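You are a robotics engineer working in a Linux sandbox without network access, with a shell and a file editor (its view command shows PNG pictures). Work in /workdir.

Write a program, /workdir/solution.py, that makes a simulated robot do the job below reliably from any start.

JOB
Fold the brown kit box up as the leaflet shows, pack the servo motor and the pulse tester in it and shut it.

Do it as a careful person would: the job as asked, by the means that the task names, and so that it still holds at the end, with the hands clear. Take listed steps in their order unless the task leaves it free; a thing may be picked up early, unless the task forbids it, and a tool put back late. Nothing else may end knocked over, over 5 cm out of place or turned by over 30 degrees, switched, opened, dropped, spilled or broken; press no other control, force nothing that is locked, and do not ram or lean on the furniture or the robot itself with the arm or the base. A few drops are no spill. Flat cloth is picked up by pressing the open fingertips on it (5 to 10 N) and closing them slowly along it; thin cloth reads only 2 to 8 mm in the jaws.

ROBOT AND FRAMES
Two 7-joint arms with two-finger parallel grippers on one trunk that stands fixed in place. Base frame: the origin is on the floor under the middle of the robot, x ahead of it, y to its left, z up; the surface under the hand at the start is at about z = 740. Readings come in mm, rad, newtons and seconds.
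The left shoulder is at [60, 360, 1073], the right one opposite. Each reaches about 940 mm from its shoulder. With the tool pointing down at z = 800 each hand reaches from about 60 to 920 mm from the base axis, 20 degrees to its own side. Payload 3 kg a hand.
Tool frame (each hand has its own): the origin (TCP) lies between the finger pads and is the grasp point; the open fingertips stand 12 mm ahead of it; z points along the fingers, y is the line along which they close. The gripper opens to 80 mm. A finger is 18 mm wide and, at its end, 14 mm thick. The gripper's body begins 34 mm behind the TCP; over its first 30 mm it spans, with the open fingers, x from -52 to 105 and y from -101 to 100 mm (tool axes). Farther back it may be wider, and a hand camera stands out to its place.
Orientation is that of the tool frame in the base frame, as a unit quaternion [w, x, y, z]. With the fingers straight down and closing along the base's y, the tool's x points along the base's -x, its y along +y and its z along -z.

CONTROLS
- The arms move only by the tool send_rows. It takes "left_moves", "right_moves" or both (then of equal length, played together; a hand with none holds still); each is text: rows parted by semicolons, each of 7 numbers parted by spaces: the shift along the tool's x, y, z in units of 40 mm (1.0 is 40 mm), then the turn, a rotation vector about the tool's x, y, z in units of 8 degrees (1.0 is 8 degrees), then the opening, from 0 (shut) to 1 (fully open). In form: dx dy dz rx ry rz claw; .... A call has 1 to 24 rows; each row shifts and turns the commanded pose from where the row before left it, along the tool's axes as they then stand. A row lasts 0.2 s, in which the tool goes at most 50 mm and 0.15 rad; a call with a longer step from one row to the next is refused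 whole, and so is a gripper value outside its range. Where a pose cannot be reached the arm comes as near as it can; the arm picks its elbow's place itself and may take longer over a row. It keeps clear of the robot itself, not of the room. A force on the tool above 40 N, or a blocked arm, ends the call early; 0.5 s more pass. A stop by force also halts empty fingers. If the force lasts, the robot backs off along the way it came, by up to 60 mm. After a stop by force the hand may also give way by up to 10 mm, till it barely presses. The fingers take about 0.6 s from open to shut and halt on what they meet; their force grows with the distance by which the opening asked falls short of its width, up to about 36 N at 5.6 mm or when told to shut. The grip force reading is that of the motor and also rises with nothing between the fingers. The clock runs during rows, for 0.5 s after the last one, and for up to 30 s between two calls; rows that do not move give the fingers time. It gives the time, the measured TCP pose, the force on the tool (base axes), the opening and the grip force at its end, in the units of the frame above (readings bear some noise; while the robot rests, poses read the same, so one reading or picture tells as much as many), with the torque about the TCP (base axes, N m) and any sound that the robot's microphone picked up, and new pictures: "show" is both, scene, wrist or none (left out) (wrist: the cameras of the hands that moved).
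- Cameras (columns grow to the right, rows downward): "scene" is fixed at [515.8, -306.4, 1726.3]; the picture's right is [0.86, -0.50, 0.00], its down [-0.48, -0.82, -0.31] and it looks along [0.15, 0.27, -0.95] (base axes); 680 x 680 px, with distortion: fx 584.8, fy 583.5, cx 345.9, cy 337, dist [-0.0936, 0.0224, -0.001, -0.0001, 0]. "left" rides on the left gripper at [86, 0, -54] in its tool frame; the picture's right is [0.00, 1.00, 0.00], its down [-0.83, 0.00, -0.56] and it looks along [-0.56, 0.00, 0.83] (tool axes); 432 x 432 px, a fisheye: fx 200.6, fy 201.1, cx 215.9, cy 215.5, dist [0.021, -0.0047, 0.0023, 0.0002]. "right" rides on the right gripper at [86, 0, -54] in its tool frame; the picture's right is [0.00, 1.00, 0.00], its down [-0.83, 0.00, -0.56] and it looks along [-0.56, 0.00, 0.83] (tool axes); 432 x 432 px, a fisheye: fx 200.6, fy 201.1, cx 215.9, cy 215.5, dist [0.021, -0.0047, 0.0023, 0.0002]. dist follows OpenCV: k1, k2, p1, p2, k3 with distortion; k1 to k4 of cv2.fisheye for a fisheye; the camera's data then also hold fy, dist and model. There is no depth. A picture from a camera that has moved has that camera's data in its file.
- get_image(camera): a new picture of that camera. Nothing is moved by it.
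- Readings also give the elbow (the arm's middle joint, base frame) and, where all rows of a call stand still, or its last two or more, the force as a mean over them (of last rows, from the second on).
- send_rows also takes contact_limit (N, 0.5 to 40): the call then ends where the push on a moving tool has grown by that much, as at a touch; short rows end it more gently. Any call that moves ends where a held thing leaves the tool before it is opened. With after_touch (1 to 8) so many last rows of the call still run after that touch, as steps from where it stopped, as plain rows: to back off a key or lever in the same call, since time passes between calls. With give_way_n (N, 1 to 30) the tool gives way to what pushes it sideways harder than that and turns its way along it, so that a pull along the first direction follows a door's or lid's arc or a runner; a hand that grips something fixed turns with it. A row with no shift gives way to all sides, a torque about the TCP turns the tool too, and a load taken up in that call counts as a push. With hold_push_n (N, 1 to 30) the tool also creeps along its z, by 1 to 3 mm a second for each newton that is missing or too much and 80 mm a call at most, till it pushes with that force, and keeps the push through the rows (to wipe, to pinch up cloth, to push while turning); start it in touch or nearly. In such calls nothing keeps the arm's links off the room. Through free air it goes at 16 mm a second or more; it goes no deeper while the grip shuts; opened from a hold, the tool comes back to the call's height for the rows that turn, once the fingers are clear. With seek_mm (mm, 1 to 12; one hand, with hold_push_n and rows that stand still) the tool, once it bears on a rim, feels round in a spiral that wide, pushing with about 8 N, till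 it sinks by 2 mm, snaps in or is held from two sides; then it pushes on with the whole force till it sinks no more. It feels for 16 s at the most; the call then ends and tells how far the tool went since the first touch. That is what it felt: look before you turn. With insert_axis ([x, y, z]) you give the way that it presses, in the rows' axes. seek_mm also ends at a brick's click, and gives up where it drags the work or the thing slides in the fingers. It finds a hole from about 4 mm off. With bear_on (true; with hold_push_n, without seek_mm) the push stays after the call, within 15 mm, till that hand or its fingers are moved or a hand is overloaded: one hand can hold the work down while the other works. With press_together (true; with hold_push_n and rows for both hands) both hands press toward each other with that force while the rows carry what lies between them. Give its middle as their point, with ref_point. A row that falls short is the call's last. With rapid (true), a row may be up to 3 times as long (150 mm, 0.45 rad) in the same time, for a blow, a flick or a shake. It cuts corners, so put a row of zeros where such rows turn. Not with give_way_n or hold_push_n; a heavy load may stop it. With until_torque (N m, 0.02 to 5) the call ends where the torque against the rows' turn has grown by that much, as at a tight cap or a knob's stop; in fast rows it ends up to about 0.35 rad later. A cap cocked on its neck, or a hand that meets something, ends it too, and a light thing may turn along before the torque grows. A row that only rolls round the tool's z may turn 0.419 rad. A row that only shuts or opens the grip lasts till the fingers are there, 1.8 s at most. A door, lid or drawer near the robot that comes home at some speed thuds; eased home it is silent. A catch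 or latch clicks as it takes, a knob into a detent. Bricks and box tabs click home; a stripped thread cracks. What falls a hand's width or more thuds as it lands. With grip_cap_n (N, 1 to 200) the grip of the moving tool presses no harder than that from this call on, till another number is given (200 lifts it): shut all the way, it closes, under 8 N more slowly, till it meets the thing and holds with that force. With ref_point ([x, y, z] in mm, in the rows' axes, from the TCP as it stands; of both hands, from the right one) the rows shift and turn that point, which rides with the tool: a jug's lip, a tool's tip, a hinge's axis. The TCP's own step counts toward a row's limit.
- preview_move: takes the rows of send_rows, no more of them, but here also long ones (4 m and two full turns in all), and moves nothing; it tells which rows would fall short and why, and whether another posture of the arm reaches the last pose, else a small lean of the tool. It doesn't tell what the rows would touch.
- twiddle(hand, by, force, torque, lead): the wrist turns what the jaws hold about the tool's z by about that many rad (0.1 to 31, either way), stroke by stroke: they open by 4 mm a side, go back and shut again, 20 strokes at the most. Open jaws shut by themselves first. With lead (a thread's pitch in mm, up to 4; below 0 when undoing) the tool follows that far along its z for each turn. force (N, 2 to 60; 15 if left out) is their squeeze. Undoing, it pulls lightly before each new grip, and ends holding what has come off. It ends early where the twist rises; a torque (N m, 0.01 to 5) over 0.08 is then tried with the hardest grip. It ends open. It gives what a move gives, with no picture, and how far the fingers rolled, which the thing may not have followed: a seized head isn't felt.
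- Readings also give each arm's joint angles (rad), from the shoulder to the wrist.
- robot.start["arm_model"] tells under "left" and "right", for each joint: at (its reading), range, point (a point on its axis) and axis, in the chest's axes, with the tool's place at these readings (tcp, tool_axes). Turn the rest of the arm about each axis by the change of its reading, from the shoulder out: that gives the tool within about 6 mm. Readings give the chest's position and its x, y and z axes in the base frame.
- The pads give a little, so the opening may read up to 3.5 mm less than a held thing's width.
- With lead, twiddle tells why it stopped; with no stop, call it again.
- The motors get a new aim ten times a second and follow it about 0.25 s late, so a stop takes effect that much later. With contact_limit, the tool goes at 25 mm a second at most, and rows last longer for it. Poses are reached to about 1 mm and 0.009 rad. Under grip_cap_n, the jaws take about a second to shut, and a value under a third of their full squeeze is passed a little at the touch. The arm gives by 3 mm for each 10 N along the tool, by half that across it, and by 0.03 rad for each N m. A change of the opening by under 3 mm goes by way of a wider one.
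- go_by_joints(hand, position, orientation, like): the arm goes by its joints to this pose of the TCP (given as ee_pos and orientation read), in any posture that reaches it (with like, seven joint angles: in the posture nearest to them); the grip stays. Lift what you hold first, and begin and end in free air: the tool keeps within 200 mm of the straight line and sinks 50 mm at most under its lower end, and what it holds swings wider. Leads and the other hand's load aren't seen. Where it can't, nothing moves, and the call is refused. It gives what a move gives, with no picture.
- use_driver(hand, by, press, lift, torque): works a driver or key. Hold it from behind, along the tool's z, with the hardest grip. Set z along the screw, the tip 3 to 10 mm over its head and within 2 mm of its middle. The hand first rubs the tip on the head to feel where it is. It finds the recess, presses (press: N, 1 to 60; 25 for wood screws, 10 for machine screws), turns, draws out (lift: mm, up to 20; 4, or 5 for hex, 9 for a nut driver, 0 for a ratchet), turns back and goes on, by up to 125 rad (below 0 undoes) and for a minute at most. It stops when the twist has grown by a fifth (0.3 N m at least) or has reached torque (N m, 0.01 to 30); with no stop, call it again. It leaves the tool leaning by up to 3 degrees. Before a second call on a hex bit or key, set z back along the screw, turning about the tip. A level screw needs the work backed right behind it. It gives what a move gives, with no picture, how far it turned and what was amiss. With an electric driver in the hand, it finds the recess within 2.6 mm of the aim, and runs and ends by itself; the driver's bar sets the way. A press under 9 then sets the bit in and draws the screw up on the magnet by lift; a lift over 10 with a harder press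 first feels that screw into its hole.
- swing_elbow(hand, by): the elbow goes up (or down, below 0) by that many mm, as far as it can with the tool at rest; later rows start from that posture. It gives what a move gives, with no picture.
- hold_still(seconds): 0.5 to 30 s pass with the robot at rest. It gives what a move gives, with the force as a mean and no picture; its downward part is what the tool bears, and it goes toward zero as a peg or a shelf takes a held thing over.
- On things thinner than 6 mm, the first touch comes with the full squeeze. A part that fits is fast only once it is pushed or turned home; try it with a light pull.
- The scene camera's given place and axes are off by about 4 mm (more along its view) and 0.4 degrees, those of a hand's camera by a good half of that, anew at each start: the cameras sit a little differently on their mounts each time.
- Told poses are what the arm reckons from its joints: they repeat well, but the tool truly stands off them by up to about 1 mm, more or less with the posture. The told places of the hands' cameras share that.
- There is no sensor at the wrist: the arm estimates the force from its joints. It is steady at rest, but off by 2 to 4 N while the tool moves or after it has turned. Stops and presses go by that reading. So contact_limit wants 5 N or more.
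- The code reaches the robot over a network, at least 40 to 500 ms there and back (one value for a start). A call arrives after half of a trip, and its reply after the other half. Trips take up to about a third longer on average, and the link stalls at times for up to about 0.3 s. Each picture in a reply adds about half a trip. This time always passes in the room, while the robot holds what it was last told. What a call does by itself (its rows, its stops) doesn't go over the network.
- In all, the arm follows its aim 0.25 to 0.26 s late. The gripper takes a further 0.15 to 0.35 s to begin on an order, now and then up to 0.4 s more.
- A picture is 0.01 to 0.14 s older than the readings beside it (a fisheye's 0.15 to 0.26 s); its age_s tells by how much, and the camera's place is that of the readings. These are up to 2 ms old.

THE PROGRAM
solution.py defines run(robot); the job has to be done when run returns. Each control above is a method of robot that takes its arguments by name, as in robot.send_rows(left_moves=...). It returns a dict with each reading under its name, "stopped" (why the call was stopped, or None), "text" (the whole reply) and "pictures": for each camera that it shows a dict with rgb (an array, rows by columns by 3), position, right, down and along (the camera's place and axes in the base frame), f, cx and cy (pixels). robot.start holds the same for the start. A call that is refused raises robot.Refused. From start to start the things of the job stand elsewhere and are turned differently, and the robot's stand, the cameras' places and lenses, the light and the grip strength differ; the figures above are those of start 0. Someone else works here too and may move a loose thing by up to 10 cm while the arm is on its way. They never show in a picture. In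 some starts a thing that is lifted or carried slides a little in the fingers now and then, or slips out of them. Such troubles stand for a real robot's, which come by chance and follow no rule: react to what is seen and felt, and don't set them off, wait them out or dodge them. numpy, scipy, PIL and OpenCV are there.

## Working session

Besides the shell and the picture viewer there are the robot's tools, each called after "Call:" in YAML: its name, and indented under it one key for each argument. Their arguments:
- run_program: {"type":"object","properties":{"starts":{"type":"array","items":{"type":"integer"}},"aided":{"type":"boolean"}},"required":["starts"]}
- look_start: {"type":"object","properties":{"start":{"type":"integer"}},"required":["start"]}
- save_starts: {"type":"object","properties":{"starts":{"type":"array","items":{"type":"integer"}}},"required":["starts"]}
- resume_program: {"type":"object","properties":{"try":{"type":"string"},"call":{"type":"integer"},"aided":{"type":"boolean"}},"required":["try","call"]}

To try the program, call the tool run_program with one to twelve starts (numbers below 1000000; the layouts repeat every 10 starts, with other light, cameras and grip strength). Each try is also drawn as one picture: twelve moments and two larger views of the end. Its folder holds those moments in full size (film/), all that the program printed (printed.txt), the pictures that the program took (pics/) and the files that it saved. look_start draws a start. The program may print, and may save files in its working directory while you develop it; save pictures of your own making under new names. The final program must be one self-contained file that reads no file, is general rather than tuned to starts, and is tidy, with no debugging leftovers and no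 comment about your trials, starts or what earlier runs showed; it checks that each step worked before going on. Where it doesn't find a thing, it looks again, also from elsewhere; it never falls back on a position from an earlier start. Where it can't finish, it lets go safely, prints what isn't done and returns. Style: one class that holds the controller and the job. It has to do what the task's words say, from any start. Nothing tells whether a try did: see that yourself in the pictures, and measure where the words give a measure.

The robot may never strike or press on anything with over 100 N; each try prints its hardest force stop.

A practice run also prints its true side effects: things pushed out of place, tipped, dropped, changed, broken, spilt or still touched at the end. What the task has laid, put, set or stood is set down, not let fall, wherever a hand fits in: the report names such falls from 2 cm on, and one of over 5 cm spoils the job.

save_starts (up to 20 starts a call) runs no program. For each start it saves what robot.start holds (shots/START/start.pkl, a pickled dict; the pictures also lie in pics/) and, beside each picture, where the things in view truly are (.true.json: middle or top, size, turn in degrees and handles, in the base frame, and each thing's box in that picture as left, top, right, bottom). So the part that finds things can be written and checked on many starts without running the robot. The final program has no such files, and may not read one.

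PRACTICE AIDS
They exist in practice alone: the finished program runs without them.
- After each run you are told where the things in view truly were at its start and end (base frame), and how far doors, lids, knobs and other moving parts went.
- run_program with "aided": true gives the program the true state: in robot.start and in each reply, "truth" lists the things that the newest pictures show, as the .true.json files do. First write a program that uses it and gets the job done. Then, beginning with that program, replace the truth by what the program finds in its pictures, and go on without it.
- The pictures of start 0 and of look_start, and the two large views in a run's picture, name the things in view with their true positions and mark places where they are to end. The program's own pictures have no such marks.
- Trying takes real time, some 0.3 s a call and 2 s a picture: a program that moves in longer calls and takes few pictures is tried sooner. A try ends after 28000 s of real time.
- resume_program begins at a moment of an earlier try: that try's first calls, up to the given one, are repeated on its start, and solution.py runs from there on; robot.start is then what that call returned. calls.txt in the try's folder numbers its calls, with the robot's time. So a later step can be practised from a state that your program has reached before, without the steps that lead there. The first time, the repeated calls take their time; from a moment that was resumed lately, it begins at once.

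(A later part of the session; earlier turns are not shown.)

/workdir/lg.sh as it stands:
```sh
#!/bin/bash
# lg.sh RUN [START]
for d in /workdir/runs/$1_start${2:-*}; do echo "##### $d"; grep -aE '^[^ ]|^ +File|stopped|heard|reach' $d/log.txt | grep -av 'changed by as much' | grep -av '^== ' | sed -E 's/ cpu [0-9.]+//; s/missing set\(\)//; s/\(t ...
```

Call:
run_program:
  starts: [2,5,8]
  aided: true

```text
start 2: the program ran to its end; ended at 319 s after 149 calls; force stops 4, the hardest at 43 N; side effects: none; picture: runs/035_start2/film.png
truly, at the start (base frame, mm): brown kit box middle [663.0, -180.0, 741.0], turned 175.0 degrees; servo motor middle [893.0, -98.0, 750.0], turned 45.0 degrees; brown kit box inside top [662.0, -182.0, 743.0], turned 175.0 degrees; pulse tester middle [853.0, 10.0, 750.0], turned 151.0 degrees; brown kit box right lid wing middle [547.0, -390.0, 741.0], turned to 0.0 degrees (shut 90.0, open 0.0); brown kit box right back ear middle [547.0, -280.0, 741.0], turned to 0.0 degrees (shut 90.0, open 0.0); brown kit box lid middle [643.0, -395.0, 741.0], turned to 0.0 degrees (shut 90.0, open 0.0); brown kit box back wall middle [652.0, -290.0, 741.0], turned to -0.0 degrees (shut 90.0, open 0.0); brown kit box lid flap middle [633.0, -496.0, 741.0], turned to 0.0 degrees (shut 90.0, open 0.0); brown kit box right side middle [557.0, -170.0, 741.0], turned to -0.0 degrees (shut 90.0, open 0.0); brown kit box left lid wing middle [737.0, -407.0, 741.0], turned to 0.0 degrees (shut 90.0, open 0.0); brown kit box left back ear middle [757.0, -300.0, 741.0], turned to 0.0 degrees (shut 90.0, open 0.0); brown kit box left side middle [768.0, -190.0, 741.0], turned to 0.0 degrees (shut 90.0, open 0.0); clogged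 carbon filter middle [660.0, 160.0, 754.0], turned -99.0 degrees; brown kit box right front ear middle [568.0, -58.0, 741.0], turned to -0.0 degrees (shut 90.0, open 0.0); brown kit box front wall middle [673.0, -70.0, 741.0], turned to -0.0 degrees (shut 90.0, open 0.0)
truly, at the end (base frame, mm): brown kit box middle [590.0, -172.0, 742.0], turned 179.0 degrees; servo motor middle [893.0, -98.0, 750.0], turned 45.0 degrees; brown kit box inside top [590.0, -174.0, 743.0], turned 179.0 degrees; pulse tester middle [853.0, 10.0, 750.0], turned 151.0 degrees; brown kit box inner wall middle [592.0, -70.0, 803.0], turned to 56.4 degrees (shut 90.0, open 0.0); brown kit box wall top middle [593.0, -54.0, 782.0], turned to 25.9 degrees (shut 90.0, open 0.0); brown kit box front wall middle [592.0, -70.0, 760.0], turned to 51.2 degrees (shut 90.0, open 0.0); brown kit box right front ear middle [535.0, -84.0, 770.0], turned to 84.2 degrees (shut 90.0, open 0.0); brown kit box left front ear middle [649.0, -88.0, 770.0], turned to 85.3 degrees (shut 90.0, open 0.0); brown kit box lid middle [585.0, -388.0, 741.0], turned to 0.0 degrees (shut 90.0, open 0.0); brown kit box right back ear middle [529.0, -256.0, 769.0], turned to 84.3 degrees (shut 90.0, open 0.0); brown kit box left back ear middle [647.0, -260.0, 770.0], turned to 83.3 degrees (shut 90.0, open 0.0); brown kit box back wall middle [587.0, -283.0, 742.0], turned to -0.0 degrees (shut 90.0, open 0.0); brown kit box right side middle [504.0, -170.0, 765.0], turned to 80.8 degrees (shut 90.0, open 0.0); brown kit box left side middle [675.0, -174.0, 765.0], turned to 80.3 degrees (shut 90.0, open 0.0); brown kit box right lid wing middle [489.0, -389.0, 741.0], turned to -0.0 degrees (shut 90.0, open 0.0)
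truly, parts that move: brown kit box right lid wing turns from 90 (shut) to 0 (open) degrees: 0 at the start, 0 to 0 on the way, -0 at the end; brown kit box right back ear turns from 90 (shut) to 0 (open) degrees: 0 at the start, -28.6 to 166.7 on the way, 84.3 at the end; brown kit box lid turns from 90 (shut) to 0 (open) degrees: 0 at the start, -0.9 to 0.3 on the way, 0 at the end; brown kit box back wall turns from 90 (shut) to 0 (open) degrees: -0 at the start, -1.8 to 0.3 on the way, -0 at the end; brown kit box lid flap turns from 90 (shut) to 0 (open) degrees: 0 at the start, 0 to 0 on the way, -0 at the end; brown kit box right side turns from 90 (shut) to 0 (open) degrees: -0 at the start, -0 to 147.2 on the way, 80.8 at the end; brown kit box left lid wing turns from 90 (shut) to 0 (open) degrees: 0 at the start, 0 to 0 on the way, 0 at the end; brown kit box left back ear turns from 90 (shut) to 0 (open) degrees: 0 at the start, -27.9 to 163.3 on the way, 83.3 at the end

start 5: the program ran to its end; ended at 731 s after 295 calls; force stops 0; side effects: none; picture: runs/035_start5/film.png
truly, at the start (base frame, mm): brown kit box middle [709.0, -165.0, 741.0], turned -174.0 degrees; servo motor middle [801.0, 134.0, 750.0], turned 85.0 degrees; brown kit box inside top [709.0, -167.0, 743.0], turned -174.0 degrees; pulse tester middle [710.0, 130.0, 750.0], turned -145.0 degrees; brown kit box right back ear middle [615.0, -285.0, 741.0], turned to 0.0 degrees (shut 90.0, open 0.0); brown kit box right side middle [604.0, -176.0, 741.0], turned to 0.0 degrees (shut 90.0, open 0.0); brown kit box right lid wing middle [636.0, -393.0, 741.0], turned to 0.0 degrees (shut 90.0, open 0.0); brown kit box right front ear middle [593.0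, -64.0, 741.0], turned to -0.0 degrees (shut 90.0, open 0.0); brown kit box back wall middle [720.0, -276.0, 741.0], turned to -0.0 degrees (shut 90.0, open 0.0); clogged carbon filter middle [710.0, 310.0, 754.0], turned -99.0 degrees; brown kit box lid middle [730.0, -381.0, 741.0], turned to 0.0 degrees (shut 90.0, open 0.0); brown kit box front wall middle [698.0, -55.0, 741.0], turned to -0.0 degrees (shut 90.0, open 0.0); white knob nut middle [850.0, 415.0, 823.0], turned -90.0 degrees; brown kit box inner wall middle [693.0, -1.0, 741.0], turned to 0.0 degrees (shut 90.0, open 0.0); brown kit box wall top middle [695.0, -28.0, 741.0], turned to -0.0 degrees (shut 90.0, open 0.0); brown kit box left back ear middle [825.0, -265.0, 741.0], turned to 0.0 degrees (shut 90.0, open 0.0)
truly, at the end (base frame, mm): brown kit box inside top [696.0, 12.0, 743.0], turned -180.0 degrees; brown kit box wall top middle [696.0, 98.0, 790.0], turned to 76.3 degrees (shut 90.0, open 0.0); brown kit box inner wall middle [696.0, 94.0, 767.0], turned to 102.6 degrees (shut 90.0, open 0.0); brown kit box lid flap middle [696.0, 89.0, 767.0], turned to 86.1 degrees (shut 90.0, open 0.0); brown kit box front wall middle [696.0, 101.0, 766.0], turned to 89.6 degrees (shut 90.0, open 0.0); brown kit box lid middle [696.0, 7.0, 788.0], turned to 93.6 degrees (shut 90.0, open 0.0); brown kit box left side middle [778.0, 15.0, 766.0], turned to 89.4 degrees (shut 90.0, open 0.0); brown kit box right lid wing middle [621.0, 9.0, 769.0], turned to 96.4 degrees (shut 90.0, open 0.0); brown kit box right side middle [615.0, 13.0, 766.0], turned to 90.5 degrees (shut 90.0, open 0.0); brown kit box back wall middle [697.0, -74.0, 766.0], turned to 87.5 degrees (shut 90.0, open 0.0); clogged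 carbon filter middle [710.0, 310.0, 754.0], turned -99.0 degrees; white knob nut middle [850.0, 415.0, 823.0], turned -90.0 degrees; leaflet middle [1096.0, -185.0, 873.0], turned -108.0 degrees; absorber grille middle [850.0, 490.0, 822.0], turned -90.0 degrees; smoke absorber middle [850.0, 490.0, 783.0], turned -90.0 degrees
truly, parts that move: brown kit box right back ear turns from 90 (shut) to 0 (open) degrees: 0 at the start, -31.1 to 164.8 on the way, 89.5 at the end; brown kit box right side turns from 90 (shut) to 0 (open) degrees: 0 at the start, 0 to 147.9 on the way, 90.5 at the end; brown kit box right lid wing turns from 90 (shut) to 0 (open) degrees: 0 at the start, 0 to 172 on the way, 96.4 at the end; brown kit box right front ear turns from 90 (shut) to 0 (open) degrees: -0 at the start, -31.2 to 172 on the way, 89.6 at the end; brown kit box back wall turns from 90 (shut) to 0 (open) degrees: -0 at the start, -1.7 to 90.5 on the way, 87.5 at the end; brown kit box lid turns from 90 (shut) to 0 (open) degrees: 0 at the start, -0.7 to 93.6 on the way, 93.6 at the end; brown kit box front wall turns from 90 (shut) to 0 (open) degrees: -0 at the start, -0 to 93.2 on the way, 89.6 at the end; brown kit box inner wall turns from 90 (shut) to 0 (open) degrees: 0 at the start, 0 to 121 on the way, 102.6 at the end

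start 8: the program ran to its end; ended at 268 s after 131 calls; force stops 4, the hardest at 43 N; side effects: none; picture: runs/035_start8/film.png
truly, at the start (base frame, mm): brown kit box middle [666.0, -11.0, 741.0], turned -178.0 degrees; servo motor middle [846.0, 310.0, 750.0], turned 101.0 degrees; brown kit box inside top [666.0, -13.0, 743.0], turned -178.0 degrees; pulse tester middle [815.0, 200.0, 750.0], turned -75.0 degrees; clogged carbon filter middle [660.0, 410.0, 754.0], turned -99.0 degrees; brown kit box lid middle [675.0, -228.0, 741.0], turned to 0.0 degrees (shut 90.0, open 0.0); brown kit box right lid wing middle [579.0, -235.0, 741.0], turned to 0.0 degrees (shut 90.0, open 0.0); brown kit box lid flap middle [679.0, -328.0, 741.0], turned to 0.0 degrees (shut 90.0, open 0.0); brown kit box left lid wing middle [771.0, -227.0, 741.0], turned to 0.0 degrees (shut 90.0, open 0.0); brown kit box back wall middle [671.0, -122.0, 741.0], turned to -0.0 degrees (shut 90.0, open 0.0); white knob nut middle [800.0, 515.0, 823.0], turned -90.0 degrees; brown kit box right back ear middle [565.0, -126.0, 741.0], turned to 0.0 degrees (shut 90.0, open 0.0); brown kit box left back ear middle [776.0, -117.0, 741.0], turned to 0.0 degrees (shut 90.0, open 0.0); brown kit box inner wall middle [660.0, 154.0, 741.0], turned to 0.0 degrees (shut 90.0, open 0.0); absorber grille middle [800.0, 590.0, 822.0], turned -90.0 degrees; brown kit box wall top middle [661.0, 127.0, 741.0], turned to -0.0 degrees (shut 90.0, open 0.0)
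truly, at the end (base frame, mm): brown kit box middle [578.0, -124.0, 742.0], turned 180.0 degrees; servo motor middle [846.0, 310.0, 750.0], turned 101.0 degrees; brown kit box inside top [578.0, -125.0, 743.0], turned 180.0 degrees; pulse tester middle [815.0, 200.0, 750.0], turned -75.0 degrees; brown kit box left front ear middle [637.0, -39.0, 771.0], turned to 85.5 degrees (shut 90.0, open 0.0); brown kit box right front ear middle [522.0, -37.0, 770.0], turned to 83.6 degrees (shut 90.0, open 0.0); brown kit box lid middle [576.0, -340.0, 742.0], turned to -0.1 degrees (shut 90.0, open 0.0); brown kit box front wall middle [579.0, -13.0, 742.0], turned to 0.4 degrees (shut 90.0, open 0.0); brown kit box left side middle [664.0, -124.0, 765.0], turned to 77.8 degrees (shut 90.0, open 0.0); brown kit box wall top middle [579.0, 14.0, 742.0], turned to -0.3 degrees (shut 90.0, open 0.0); brown kit box left lid wing middle [672.0, -344.0, 742.0], turned to 0.0 degrees (shut 90.0, open 0.0); brown kit box right side middle [492.0, -123.0, 765.0], turned to 80.4 degrees (shut 90.0, open 0.0); brown kit box inner wall middle [579.0, 41.0, 742.0], turned to -0.5 degrees (shut 90.0, open 0.0); brown kit box left back ear middle [637.0, -210.0, 771.0], turned to 84.3 degrees (shut 90.0, open 0.0); brown kit box back wall middle [577.0, -234.0, 742.0], turned to 0.1 degrees (shut 90.0, open 0.0); brown kit box right back ear middle [518.0, -209.0, 770.0], turned to 84.5 degrees (shut 90.0, open 0.0)
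truly, parts that move: brown kit box lid turns from 90 (shut) to 0 (open) degrees: 0 at the start, -0.8 to 0.1 on the way, -0.1 at the end; brown kit box right lid wing turns from 90 (shut) to 0 (open) degrees: 0 at the start, 0 to 0 on the way, -0 at the end; brown kit box lid flap turns from 90 (shut) to 0 (open) degrees: 0 at the start, 0 to 0 on the way, -0 at the end; brown kit box left lid wing turns from 90 (shut) to 0 (open) degrees: 0 at the start, 0 to 0 on the way, 0 at the end; brown kit box back wall turns from 90 (shut) to 0 (open) degrees: -0 at the start, -1.7 to 0.3 on the way, 0.1 at the end; brown kit box right back ear turns from 90 (shut) to 0 (open) degrees: 0 at the start, -28.1 to 161.7 on the way, 84.5 at the end; brown kit box left back ear turns from 90 (shut) to 0 (open) degrees: 0 at the start, -26.6 to 162.9 on the way, 84.3 at the end; brown kit box inner wall turns from 90 (shut) to 0 (open) degrees: 0 at the start, -0.5 to 0.2 on the way, -0.5 at the end
```

```bash
cd /workdir; ./lg.sh 035 2 | grep -av ^LOOK | sed -n '11,200p'; for s in 5 8; do ./lg.sh 035 $s | grep -avE '^(LOOK|BOX|===)'; done
```

```text
BOX [ 579.9 -123.7   -1. ] fs=80 ns=80 ffe=-11 nfe=-12 fbe=-11 nbe=-12
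=== step 3 at call 52: fold the far back ear and the near back ear
BOX [ 579.8 -123.3   -1. ] fs=78 ns=79 ffe=-11 nfe=-12 fbe=84 nbe=85
=== step 4 at call 73: fold the far front ear and the near front ear
BOX [ 579.5 -123.2   -1. ] fs=80 ns=81 ffe=85 nfe=84 fbe=84 nbe=85
=== step 5 at call 92: fold the front wall
BOX [ 579.3 -123.2   -1. ] fs=80 ns=80 ffe=85 nfe=84 fbe=84 nbe=85 fw=49 wt=26
=== step 6 at call 103: fold the front wall and the wall top and the inner wall
  [110 t=240] lock_front l[622.8 -49.9 785.5] F[-3.4  1.3  2.9] o32 stopped in row 24 (left hand): the force on the tool passed its limit at 40 N 
While trying to fold the front wall and the wall top and the inner wall: stopped in row 24 (left hand): the force on the tool passed its limit at 40 N 
  [111 t=242] let_go>rise l[622.  -50.  877.7] F[-3.3 -0.4  1.2] o30 r[ 577.3 -181.3  870.1] F[ 0.4  1.4 -0.5] o80 stopped in row 6 (left hand): the held thing left the tool
BOX [ 580.7 -133.9   -1.1] fs=80 ns=81 ffe=85 nfe=84 fbe=84 nbe=85 fw=51 wt=26 iw=50
  [122 t=264] lock_front l[624.5 -60.6 786. ] F[-3.5  1.8  2.4] o34 stopped in row 16 (left hand): the force on the tool passed its limit at 43 N 
While trying to fold the front wall and the wall top and the inner wall: stopped in row 16 (left hand): the force on the tool passed its limit at 43 N 
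  [123 t=266] let_go>rise l[623.7 -61.2 855. ] F[-3.8  1.1  1.4] o46 r[ 578.1 -193.3  841.2] F[1.  0.1 2.1] o80 stopped in row 6 (left hand): the held thing left the tool
BOX [ 580.3 -147.    -1.2] fs=80 ns=81 ffe=85 nfe=84 fbe=84 nbe=85 fw=51 wt=26 iw=54
  [133 t=287] lock_front l[623.  -74.1 787.3] F[-2.7  0.7  2.6] o34 stopped in row 16 (left hand): the force on the tool passed its limit at 40 N 
While trying to fold the front wall and the wall top and the inner wall: stopped in row 16 (left hand): the force on the tool passed its limit at 40 N 
  [134 t=289] let_go>rise l[622.3 -75.8 834.7] F[-3.4  0.  -0.3] o46 r[ 579.9 -205.1  814.7] F[-0.3 -0.6  0. ] o80 stopped in row 5 (left hand): the held thing left the tool
BOX [ 578.9 -156.4   -1.4] fs=80 ns=81 ffe=85 nfe=84 fbe=83 nbe=84 fw=51 wt=26 iw=55
  [145 t=311] lock_front l[621.2 -83.6 787.4] F[-5.1  4.3  3.4] o34 stopped in row 16 (left hand): the force on the tool passed its limit at 40 N 
While trying to fold the front wall and the wall top and the inner wall: stopped in row 16 (left hand): the force on the tool passed its limit at 40 N 
  [146 t=313] let_go>rise l[619.7 -84.1 872.5] F[-3.1 -0.4  0.6] o46 r[ 576.5 -214.6  863.4] F[-0.9  1.1  2.1] o80 stopped in row 6 (left hand): the held thing left the tool
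BOX [ 590.8 -172.1   -1.5] fs=80 ns=81 ffe=85 nfe=84 fbe=83 nbe=84 fw=51 wt=26 iw=56
Stopped: could not fold the front wall and the wall top and the inner wall. Still to do: fold the box, pack the servo motor, pack the pulse tester, shut the box.
##### /workdir/runs/035_start5
EDGE [588.9   0.    0.1] BOX [ 708.9 -164.9    5.6] [ 709. -165.    6.]
ITEM servo motor True [805.3 132.8  89. ] truth [801. 134.  85.] tilt 0
ITEM pulse tester True [711.8 130.1  36. ] truth [ 710.  130. -145.] tilt 0
ITEM pulse tester True [707.7 129.5  35. ] truth [ 710.  130. -145.] tilt 0
ITEM pulse tester True [711.3 184.3  36. ] truth [ 710.  185. -145.] tilt 0
  [123 t=318] lock_front l[671.3  -3.8 783.8] F[-0.6 -5.2  5.5] o31 stopped in row 24 (left hand): the held thing left the tool
  [139 t=342] lock_front>grip l[670.9  12.9 757.3] F[-1.3 -2.9 27.2] o10 heard: click, click
ITEM servo motor True [805.2 133.7  89. ] truth [801. 134.  85.] tilt 0
ITEM pulse tester True [711.4 184.5  36. ] truth [ 710.  185. -145.] tilt 0
ITEM servo motor True [806.3 133.6  89. ] truth [801. 134.  85.] tilt 0
ITEM pulse tester True [710.6 184.1  36. ] truth [ 710.  185. -145.] tilt 0
ITEM servo motor True [805.3 132.5  86. ] truth [801. 134.  85.] tilt 0
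ITEM pulse tester True [710.4 184.   36. ] truth [ 710.  185. -145.] tilt 0
ITEM pulse tester True [706.6 183.2  35. ] truth [ 710.  185. -145.] tilt 0
ITEM pulse tester True [621.2  36.1  90. ] truth [622.  44. -90.] tilt 0
ITEM servo motor True [803.9 132.2  84. ] truth [801. 134.  85.] tilt 0
ITEM servo motor True [622.9 -26.5  88. ] truth [620. -25.  86.] tilt 0
The box is folded, packed and shut.
##### /workdir/runs/035_start8
EDGE [540.5   0.   -0.3] BOX [667.2 -12.2   1.9] [666. -11.   2.]
ITEM servo motor False None truth [846. 310. 101.] tilt 0
ITEM pulse tester True [817.3 200.  104. ] truth [815. 200. -75.] tilt 0
ITEM servo motor True [852.3 311.2 100. ] truth [846. 310. 101.] tilt 0
  [99 t=214] raise_front>approach l[478.8  80.9 747.4] F[1.6 2.4 2. ] o80 stopped in row 5 (left hand): the force on the tool passed its limit at 42 N 
While trying to fold the front wall: stopped in row 5 (left hand): the force on the tool passed its limit at 42 N 
  [109 t=230] raise_front>approach l[478.3  80.7 747.3] F[-0.5  1.5  3.3] o80 stopped in row 5 (left hand): the force on the tool passed its limit at 43 N 
While trying to fold the front wall: stopped in row 5 (left hand): the force on the tool passed its limit at 43 N 
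  [118 t=246] raise_front>approach l[478.4  81.  747.4] F[ 1.1 -0.4  0.7] o80 stopped in row 5 (left hand): the force on the tool passed its limit at 42 N 
While trying to fold the front wall: stopped in row 5 (left hand): the force on the tool passed its limit at 42 N 
  [127 t=262] raise_front>approach l[478.   81.4 747.7] F[-1.2  2.5  2.6] o80 stopped in row 5 (left hand): the force on the tool passed its limit at 43 N 
While trying to fold the front wall: stopped in row 5 (left hand): the force on the tool passed its limit at 43 N 
Stopped: could not fold the front wall. Still to do: fold the box, pack the servo motor, pack the pulse tester, shut the box.
```

```bash
cd /workdir; ls; ls src; wc -l src/*; cat src/head.py src/motion.py
```

```text
__pycache__
cam.py
dev.py
edge0.py
geo0.py
job.py
kin.py
kit.py
lg.sh
lib.py
mont.py
off.py
pics
reach.py
runs
sheet.py
shots
solution.py
src
start0
t1.py
t2.py
t3.py
t4.py
tc1.py
ti1.py
ti2.py
tv1.py
tv2.py
v
build.sh
fold.py
head.py
look.py
motion.py
pack.py
see.py
top.py
    2 src/build.sh
  324 src/fold.py
  106 src/head.py
   48 src/look.py
  172 src/motion.py
  148 src/pack.py
  334 src/see.py
   93 src/top.py
 1227 total
"""Fold the brown kit box, pack the servo motor and the pulse tester in it, and shut it.

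Lengths are in mm and angles in degrees. Box axes: u runs across the box (away from the robot),
v toward its front wall, and heights count from the table. A box place is (x, y, yaw); a waypoint
is (TCP position, tool axes, opening).

A fingertip cannot get under flat card on a table, so the blank is first slid till part of it
overhangs the table's edge. Card springs back, so every crease is folded well past its angle.
"""
import re
from functools import partial

import cv2
import numpy as np
from scipy.spatial.transform import Rotation

X, Y, Z = np.eye(3)
HANDS = ('left', 'right')
SHOULDER = {'left': np.array([60., 360.]), 'right': np.array([60., -360.])}
SIDEWAYS = {'left': -90., 'right': 90.}  # yaw that turns a hand's camera away from the other hand
TABLE = 740.
TIP = 12.2  # from the TCP to the fingertips
REACH = 780.  # from the shoulder, with the tool upright
DEPTH = 298.  # of the part of the table where an upright hand has room
RIM = 6.  # bare table between its edge and the green mat
HOVER, OVER_LID = 150., 260.  # fingertip heights that clear the box, and its raised lid
TRIES = 4

# Each panel: the panel it hangs on, the way it points when flat, and its crease's distance that way.
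HINGES = {
    'far side': ('base', X, 81.5), 'near side': ('base', -X, 81.5),
    'far front ear': ('far side', Y, 83.), 'near front ear': ('near side', Y, 83.),
    'far back ear': ('far side', -Y, 83.), 'near back ear': ('near side', -Y, 83.),
    'front wall': ('base', Y, 86.5), 'wall top': ('front wall', Y, 134.5),
    'inner wall': ('wall top', Y, 141.5),
    'back wall': ('base', -Y, 86.5), 'lid': ('back wall', -Y, 134.5), 'flap': ('lid', -Y, 297.5),
    'far wing': ('lid', X, 77.), 'near wing': ('lid', -X, 77.),
}
# Convex outlines (u, v) in the flat blank. Only the far half is given.
MIDDLE_OUTLINES = {
    'base': [(81.5, -86.5), (81.5, 86.5)],
    'front wall': [(82.4, 86.5), (82.4, 134.5)],
    'wall top': [(78.4, 134.5), (78.4, 141.5)],
    'inner wall': [(78.4, 141.5), (75.8, 186.4)],
    'back wall': [(81., -134.5), (81., -86.5)],
    'lid': [(77., -297.5), (77., -134.5)],
    'flap': [(60., -337.), (72., -297.5)],
}
SIDE_OUTLINES = {
    'side': [(81.5, -83.), (129.5, -83.), (129.5, 83.), (81.5, 83.)],
    'front ear': [(85.5, 83.), (127.3, 83.), (127.3, 122.4), (118., 142.4), (85.5, 142.4)],
    'back ear': [(85.5, -138.4), (118., -138.4), (127.3, -118.4), (127.3, -83.), (85.5, -83.)],
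    'wing': [(77., -290.), (116.5, -275.), (116.5, -184.5), (109., -167.), (100., -154.),
             (90., -145.), (77., -140.)],
    'tab': [(28., 186.4), (61., 186.4), (61., 189.5), (28., 189.5)],
}
FRONT_END, FLAP_END = 186.4, -337.
CARD = 3.

# The things to pack: length, width and height of the body, and how far thin parts stand out from it.
ITEMS = {'servo motor': ((40., 32., 20.), 7.), 'pulse tester': ((64., 40., 15.), 0.)}
# Colours as log(red / green) and log(blue / green), both less those of the mat.
SERVO_GREY = (0.28, 0.17)

# Maps of the table top: the place of their first cell, a cell's size, and their cells along x and y.
MAP_CORNER, CELL, MAP_CELLS = np.array([400., -720.]), 2., (300, 610)
# Where the two hands go to survey the table, each as (x, y).
STATIONS = [((620., 130.), (620., -260.)), ((690., 280.), (690., -110.)), ((540., 0.), (540., -400.))]


def turn(axis, angle):
    return Rotation.from_rotvec(np.radians(angle) * np.asarray(axis) / np.linalg.norm(axis)).as_matrix()


def facing(yaw):
    """Tool axes with the fingers straight down; at yaw 0 they close along y."""
    return turn(Z, yaw) @ np.diag([-1., 1., -1.])


def ray(angle):
    return np.array([np.cos(np.radians(angle)), np.sin(np.radians(angle))])


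def span(start, end, step):
    """Values after start up to end, at most step apart."""
    return np.linspace(start, end, int(abs(end - start) / step) + 2)[1:]


class KitBoxJob:
    def __init__(self, robot):
        self.robot = robot
        self.reply = robot.start
        self.aim = {hand: self.measured(hand, self.reply[hand + '_opening']) for hand in HANDS}
        self.heard = ''
        self.carrying = None  # the hand that holds one of the things
        self.views = []
        self.mounts = np.zeros(12)  # shift and turn of each hand's camera on its mount
        self.mount_weight = np.diag(np.tile(np.repeat([2.5, 0.25], 3), 2) ** -2.)
        self.edge = None  # a place on the table's edge, with u pointing onto the table
        self.box = np.zeros(3)
        self.folds = dict.fromkeys(HINGES, 0.)
        self.items = {}  # last seen (x, y, yaw) of each thing to pack
        self.clutter = np.ones(MAP_CELLS, np.uint8)  # map of all that is in the way, or not yet seen
        self.pieces = self.cut_pieces()
        self.to_do = ['fold the box', *['pack the ' + name for name in ITEMS], 'shut the box']

    # ---- Moving ----

    def measured(self, hand, opening):
        w, x, y, z = self.reply[hand + '_orientation']
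        axes = Rotation.from_quat([x, y, z, w]).as_matrix()
        return np.array(self.reply[hand + '_ee_pos'], float), axes, min(opening, 80.)

    def force(self, hand):
        return np.array(self.reply[hand + '_wrist_force'], float)

    def move(self, step=40., **arguments):
        """Take one or both hands through waypoints; True if a contact_limit ended the move."""
        paths = {hand: arguments.pop(hand) for hand in HANDS if hand in arguments}
        rows = {hand: [self.aim[hand]] for hand in paths}
        for i in range(max(map(len, paths.values()))):
            legs, count = {}, 1
            for hand, path in paths.items():
                (p0, axes0, _), (p1, axes1, opening) = rows[hand][-1], path[min(i, len(path) - 1)]
                spin = Rotation.from_matrix(axes0.T @ axes1).as_rotvec()
                legs[hand] = p0, p1 - p0, axes0, spin, opening
                count = max(count, np.linalg.norm(p1 - p0) / step, np.linalg.norm(spin) / 0.13)
            for t in np.arange(1, np.ceil(count) + 1) / np.ceil(count):
                for hand, (p0, shift, axes0, spin, opening) in legs.items():
                    rows[hand].append((p0 + t * shift, axes0 @ Rotation.from_rotvec(t * spin).as_matrix(), opening))
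        for first in range(1, max(map(len, rows.values())), 24):
            stop = self.send({hand: path[first:first + 24] for hand, path in rows.items()}, arguments)
            if not stop:
                continue
            if 'held thing' in stop and not self.carrying:
                rest = first + int(re.search(r'row (\d+)', stop).group(1))
                return self.move(step, **{hand: path[rest:] or path[-1:] for hand, path in rows.items()}, **arguments)
            if 'contact_limit' in arguments and not re.search('held thing|out of reach', stop):
                return True
            raise RuntimeError(stop)
        return False

    def send(self, rows, options):
        """Play up to 24 rows and return why they were cut short, if they were."""
        moves = {}
        for hand, path in rows.items():
            lines = []
            for (p0, axes0, _), (p1, axes1, opening) in zip([self.aim[hand]] + path, path):
                spin = Rotation.from_matrix(axes0.T @ axes1).as_rotvec(degrees=True)
                lines.append(' '.join('%.5f' % n for n in (*axes0.T @ (p1 - p0) / 40, *spin / 8, opening / 80)))
            moves[hand + '_moves'] = ';'.join(lines)
        self.reply = self.robot.send_rows(**moves, **options)
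        self.aim.update({hand: path[-1] for hand, path in rows.items()})
        self.heard += ' '.join(re.findall('heard:.*', self.reply['text']))
        short = re.search('.*out of reach.*', self.reply['text'])
        stop = self.reply['stopped'] or (short and short.group())
        if stop:
            self.aim.update({hand: self.measured(hand, self.aim[hand][2])
                             for hand in (HANDS if self.reply['stopped'] else rows)})
        return stop

    def take_bearings(self, hand):
        """A stop leaves the commanded pose a little uncertain; a hand at rest in free air shows it."""
        (aimed, aimed_axes, opening), (position, axes, _) = self.aim[hand], self.measured(hand, 0.)
        spin = Rotation.from_matrix(aimed_axes.T @ axes).as_rotvec()
        share = 1. if np.linalg.norm(position - aimed) > 2 or np.linalg.norm(spin) > 0.02 else 0.2
        self.aim[hand] = aimed + share * (position - aimed), aimed_axes @ Rotation.from_rotvec(share * spin).as_matrix(), opening

    def go(self, hand, *path, **options):
        return self.move(**{hand: list(path)}, **options)

    def grip(self, hand, opening, **options):
        """Set the fingers where the hand stands and return the opening that they come to."""
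        self.go(hand, *[self.aim[hand][:2] + (opening,)] * 3, **options)
        return self.reply[hand + '_opening']

    def point(self, spot, place=None):
        """Base-frame position of a spot given in the axes of a place (the box's if left out)."""
        x, y, yaw = self.box if place is None else place
        return np.asarray(spot, float) @ turn(Z, yaw).T + (x, y, TABLE)

    def local(self, position, place=None):
        x, y, yaw = self.box if place is None else place
        return (np.array([position[0] - x, position[1] - y, 0.]) @ turn(Z, yaw))[:2]

    def at(self, spot, axes, opening=80., part=(0., 0., TIP), place=None):
        """Waypoint that puts a part of the tool on a spot; spot and axes are in box axes."""
        axes = turn(Z, (self.box if place is None else place)[2]) @ axes
        return self.point(spot, place) - axes @ part, axes, opening

    def shifted(self, waypoint, u=0., v=0., up=0.):
        return (waypoint[0] + turn(Z, self.box[2]) @ (u, v, up),) + waypoint[1:]

    @staticmethod
    def over(waypoint, height):
        x, y, z = waypoint[0]
        return (np.array([x, y, max(z, TABLE + TIP + height)]),) + waypoint[1:]

    @staticmethod
    def nearer(hand, waypoint):
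        """The waypoint, drawn toward the shoulder if it lies out of reach."""
        outward = waypoint[0][:2] - SHOULDER[hand]
        return (waypoint[0] - np.append(outward, 0.) * max(0., 1 - REACH / np.linalg.norm(outward)),) + waypoint[1:]

    def fly(self, **goals):
        """Go over everything to each goal; a wide turn goes by way of the middle of the wrist's range."""
        self.rise()
        paths = {}
        for hand, goal in goals.items():
            start, end = self.aim[hand], self.over(goal, self.headroom(hand))
            wide = np.trace(start[1].T @ end[1]) < 0.6
            middle = ((start[0] + end[0]) / 2, facing(SIDEWAYS[hand]), goal[2]) if wide else start
            paths[hand] = [middle, end, goal]
        self.move(**paths)

    def approach(self, **goals):
        """Come down from above: briskly to a little over each goal, then slowly onto it."""
        self.move(**{hand: [self.over(w, self.headroom(hand)), self.shifted(w, up=45)] for hand, w in goals.items()})
        self.move(10., **{hand: [w] for hand, w in goals.items()})

    def headroom(self, hand):
        """The height at which a hand's fingertips pass over the box."""
        slope = self.folds['back wall'] + self.folds['lid']
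        return OVER_LID if (25 if hand == 'right' else 95) < slope < 165 else HOVER

    def rise(self):
        """Lift both hands straight up, gently while they may still touch something."""
        paths = {hand: [self.shifted(self.aim[hand], up=8), self.over(self.aim[hand], self.headroom(hand))]
                 for hand in HANDS if self.aim[hand][0][2] < TABLE + self.headroom(hand)}
        if paths:
            self.move(30., **paths)

    def park(self, hand):
        spot = np.array([480., 1.1 * SHOULDER[hand][1], TABLE + TIP + OVER_LID])
        if np.linalg.norm(self.aim[hand][0] - spot) > 20:
            self.fly(**{hand: (spot, facing(SIDEWAYS[hand]), 80.)})

    def lower_elbows(self):
        """With the elbows out to the sides the wrists have room to lean and turn."""
        for hand in HANDS:
            height = self.reply[hand + '_elbow'][2]
            if height > 1230:
                self.reply = self.robot.swing_elbow(hand=hand, by=float(1170 - height))

    @staticmethod
    def sunk(hand, waypoint, depth):
        """Aim deeper, and a little inward, since a pressing arm gives way outward."""
        outward = waypoint[0][:2] - SHOULDER[hand]
        return (waypoint[0] - depth * np.append(0.3 * outward / np.linalg.norm(outward), 1.),) + waypoint[1:]

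    def bear(self, hand, newtons):
        """Trim a pressing hand's depth till it presses with that force."""
        for _ in range(4):
            force = self.force(hand)[2]
            if abs(force - newtons) < 3.5:
                return
            give = np.clip((self.reply[hand + '_ee_pos'][2] - self.aim[hand][0][2]) / max(force, 1.), 0.25, 0.5)
            self.go(hand, self.sunk(hand, self.aim[hand], np.clip((newtons - force) * give, -5., 6.)), step=3.)
        if self.force(hand)[2] < newtons / 2:
            raise RuntimeError('the %s hand finds nothing to press on' % hand)

    def press(self, hand, waypoint, newtons):
        self.approach(**{hand: self.shifted(waypoint, up=6)})
        self.go(hand, self.sunk(hand, waypoint, 4.), step=4.)
        self.bear(hand, newtons)

    def let_go(self):
        """After a stop: set down what is carried, open the fingers and lift the hands."""
        for hand in HANDS:
            if self.carrying == hand and self.reply[hand + '_opening'] > 10:
                position, axes, opening = self.aim[hand]
                self.go(hand, (np.append(position[:2], TABLE + TIP + 5), axes, opening), contact_limit=7.)
        self.carrying = None
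        for hand in HANDS:
            if self.aim[hand][2] < 1:
                self.grip(hand, min(80., self.reply[hand + '_opening'] + 16), grip_cap_n=200.)
        self.rise()
```

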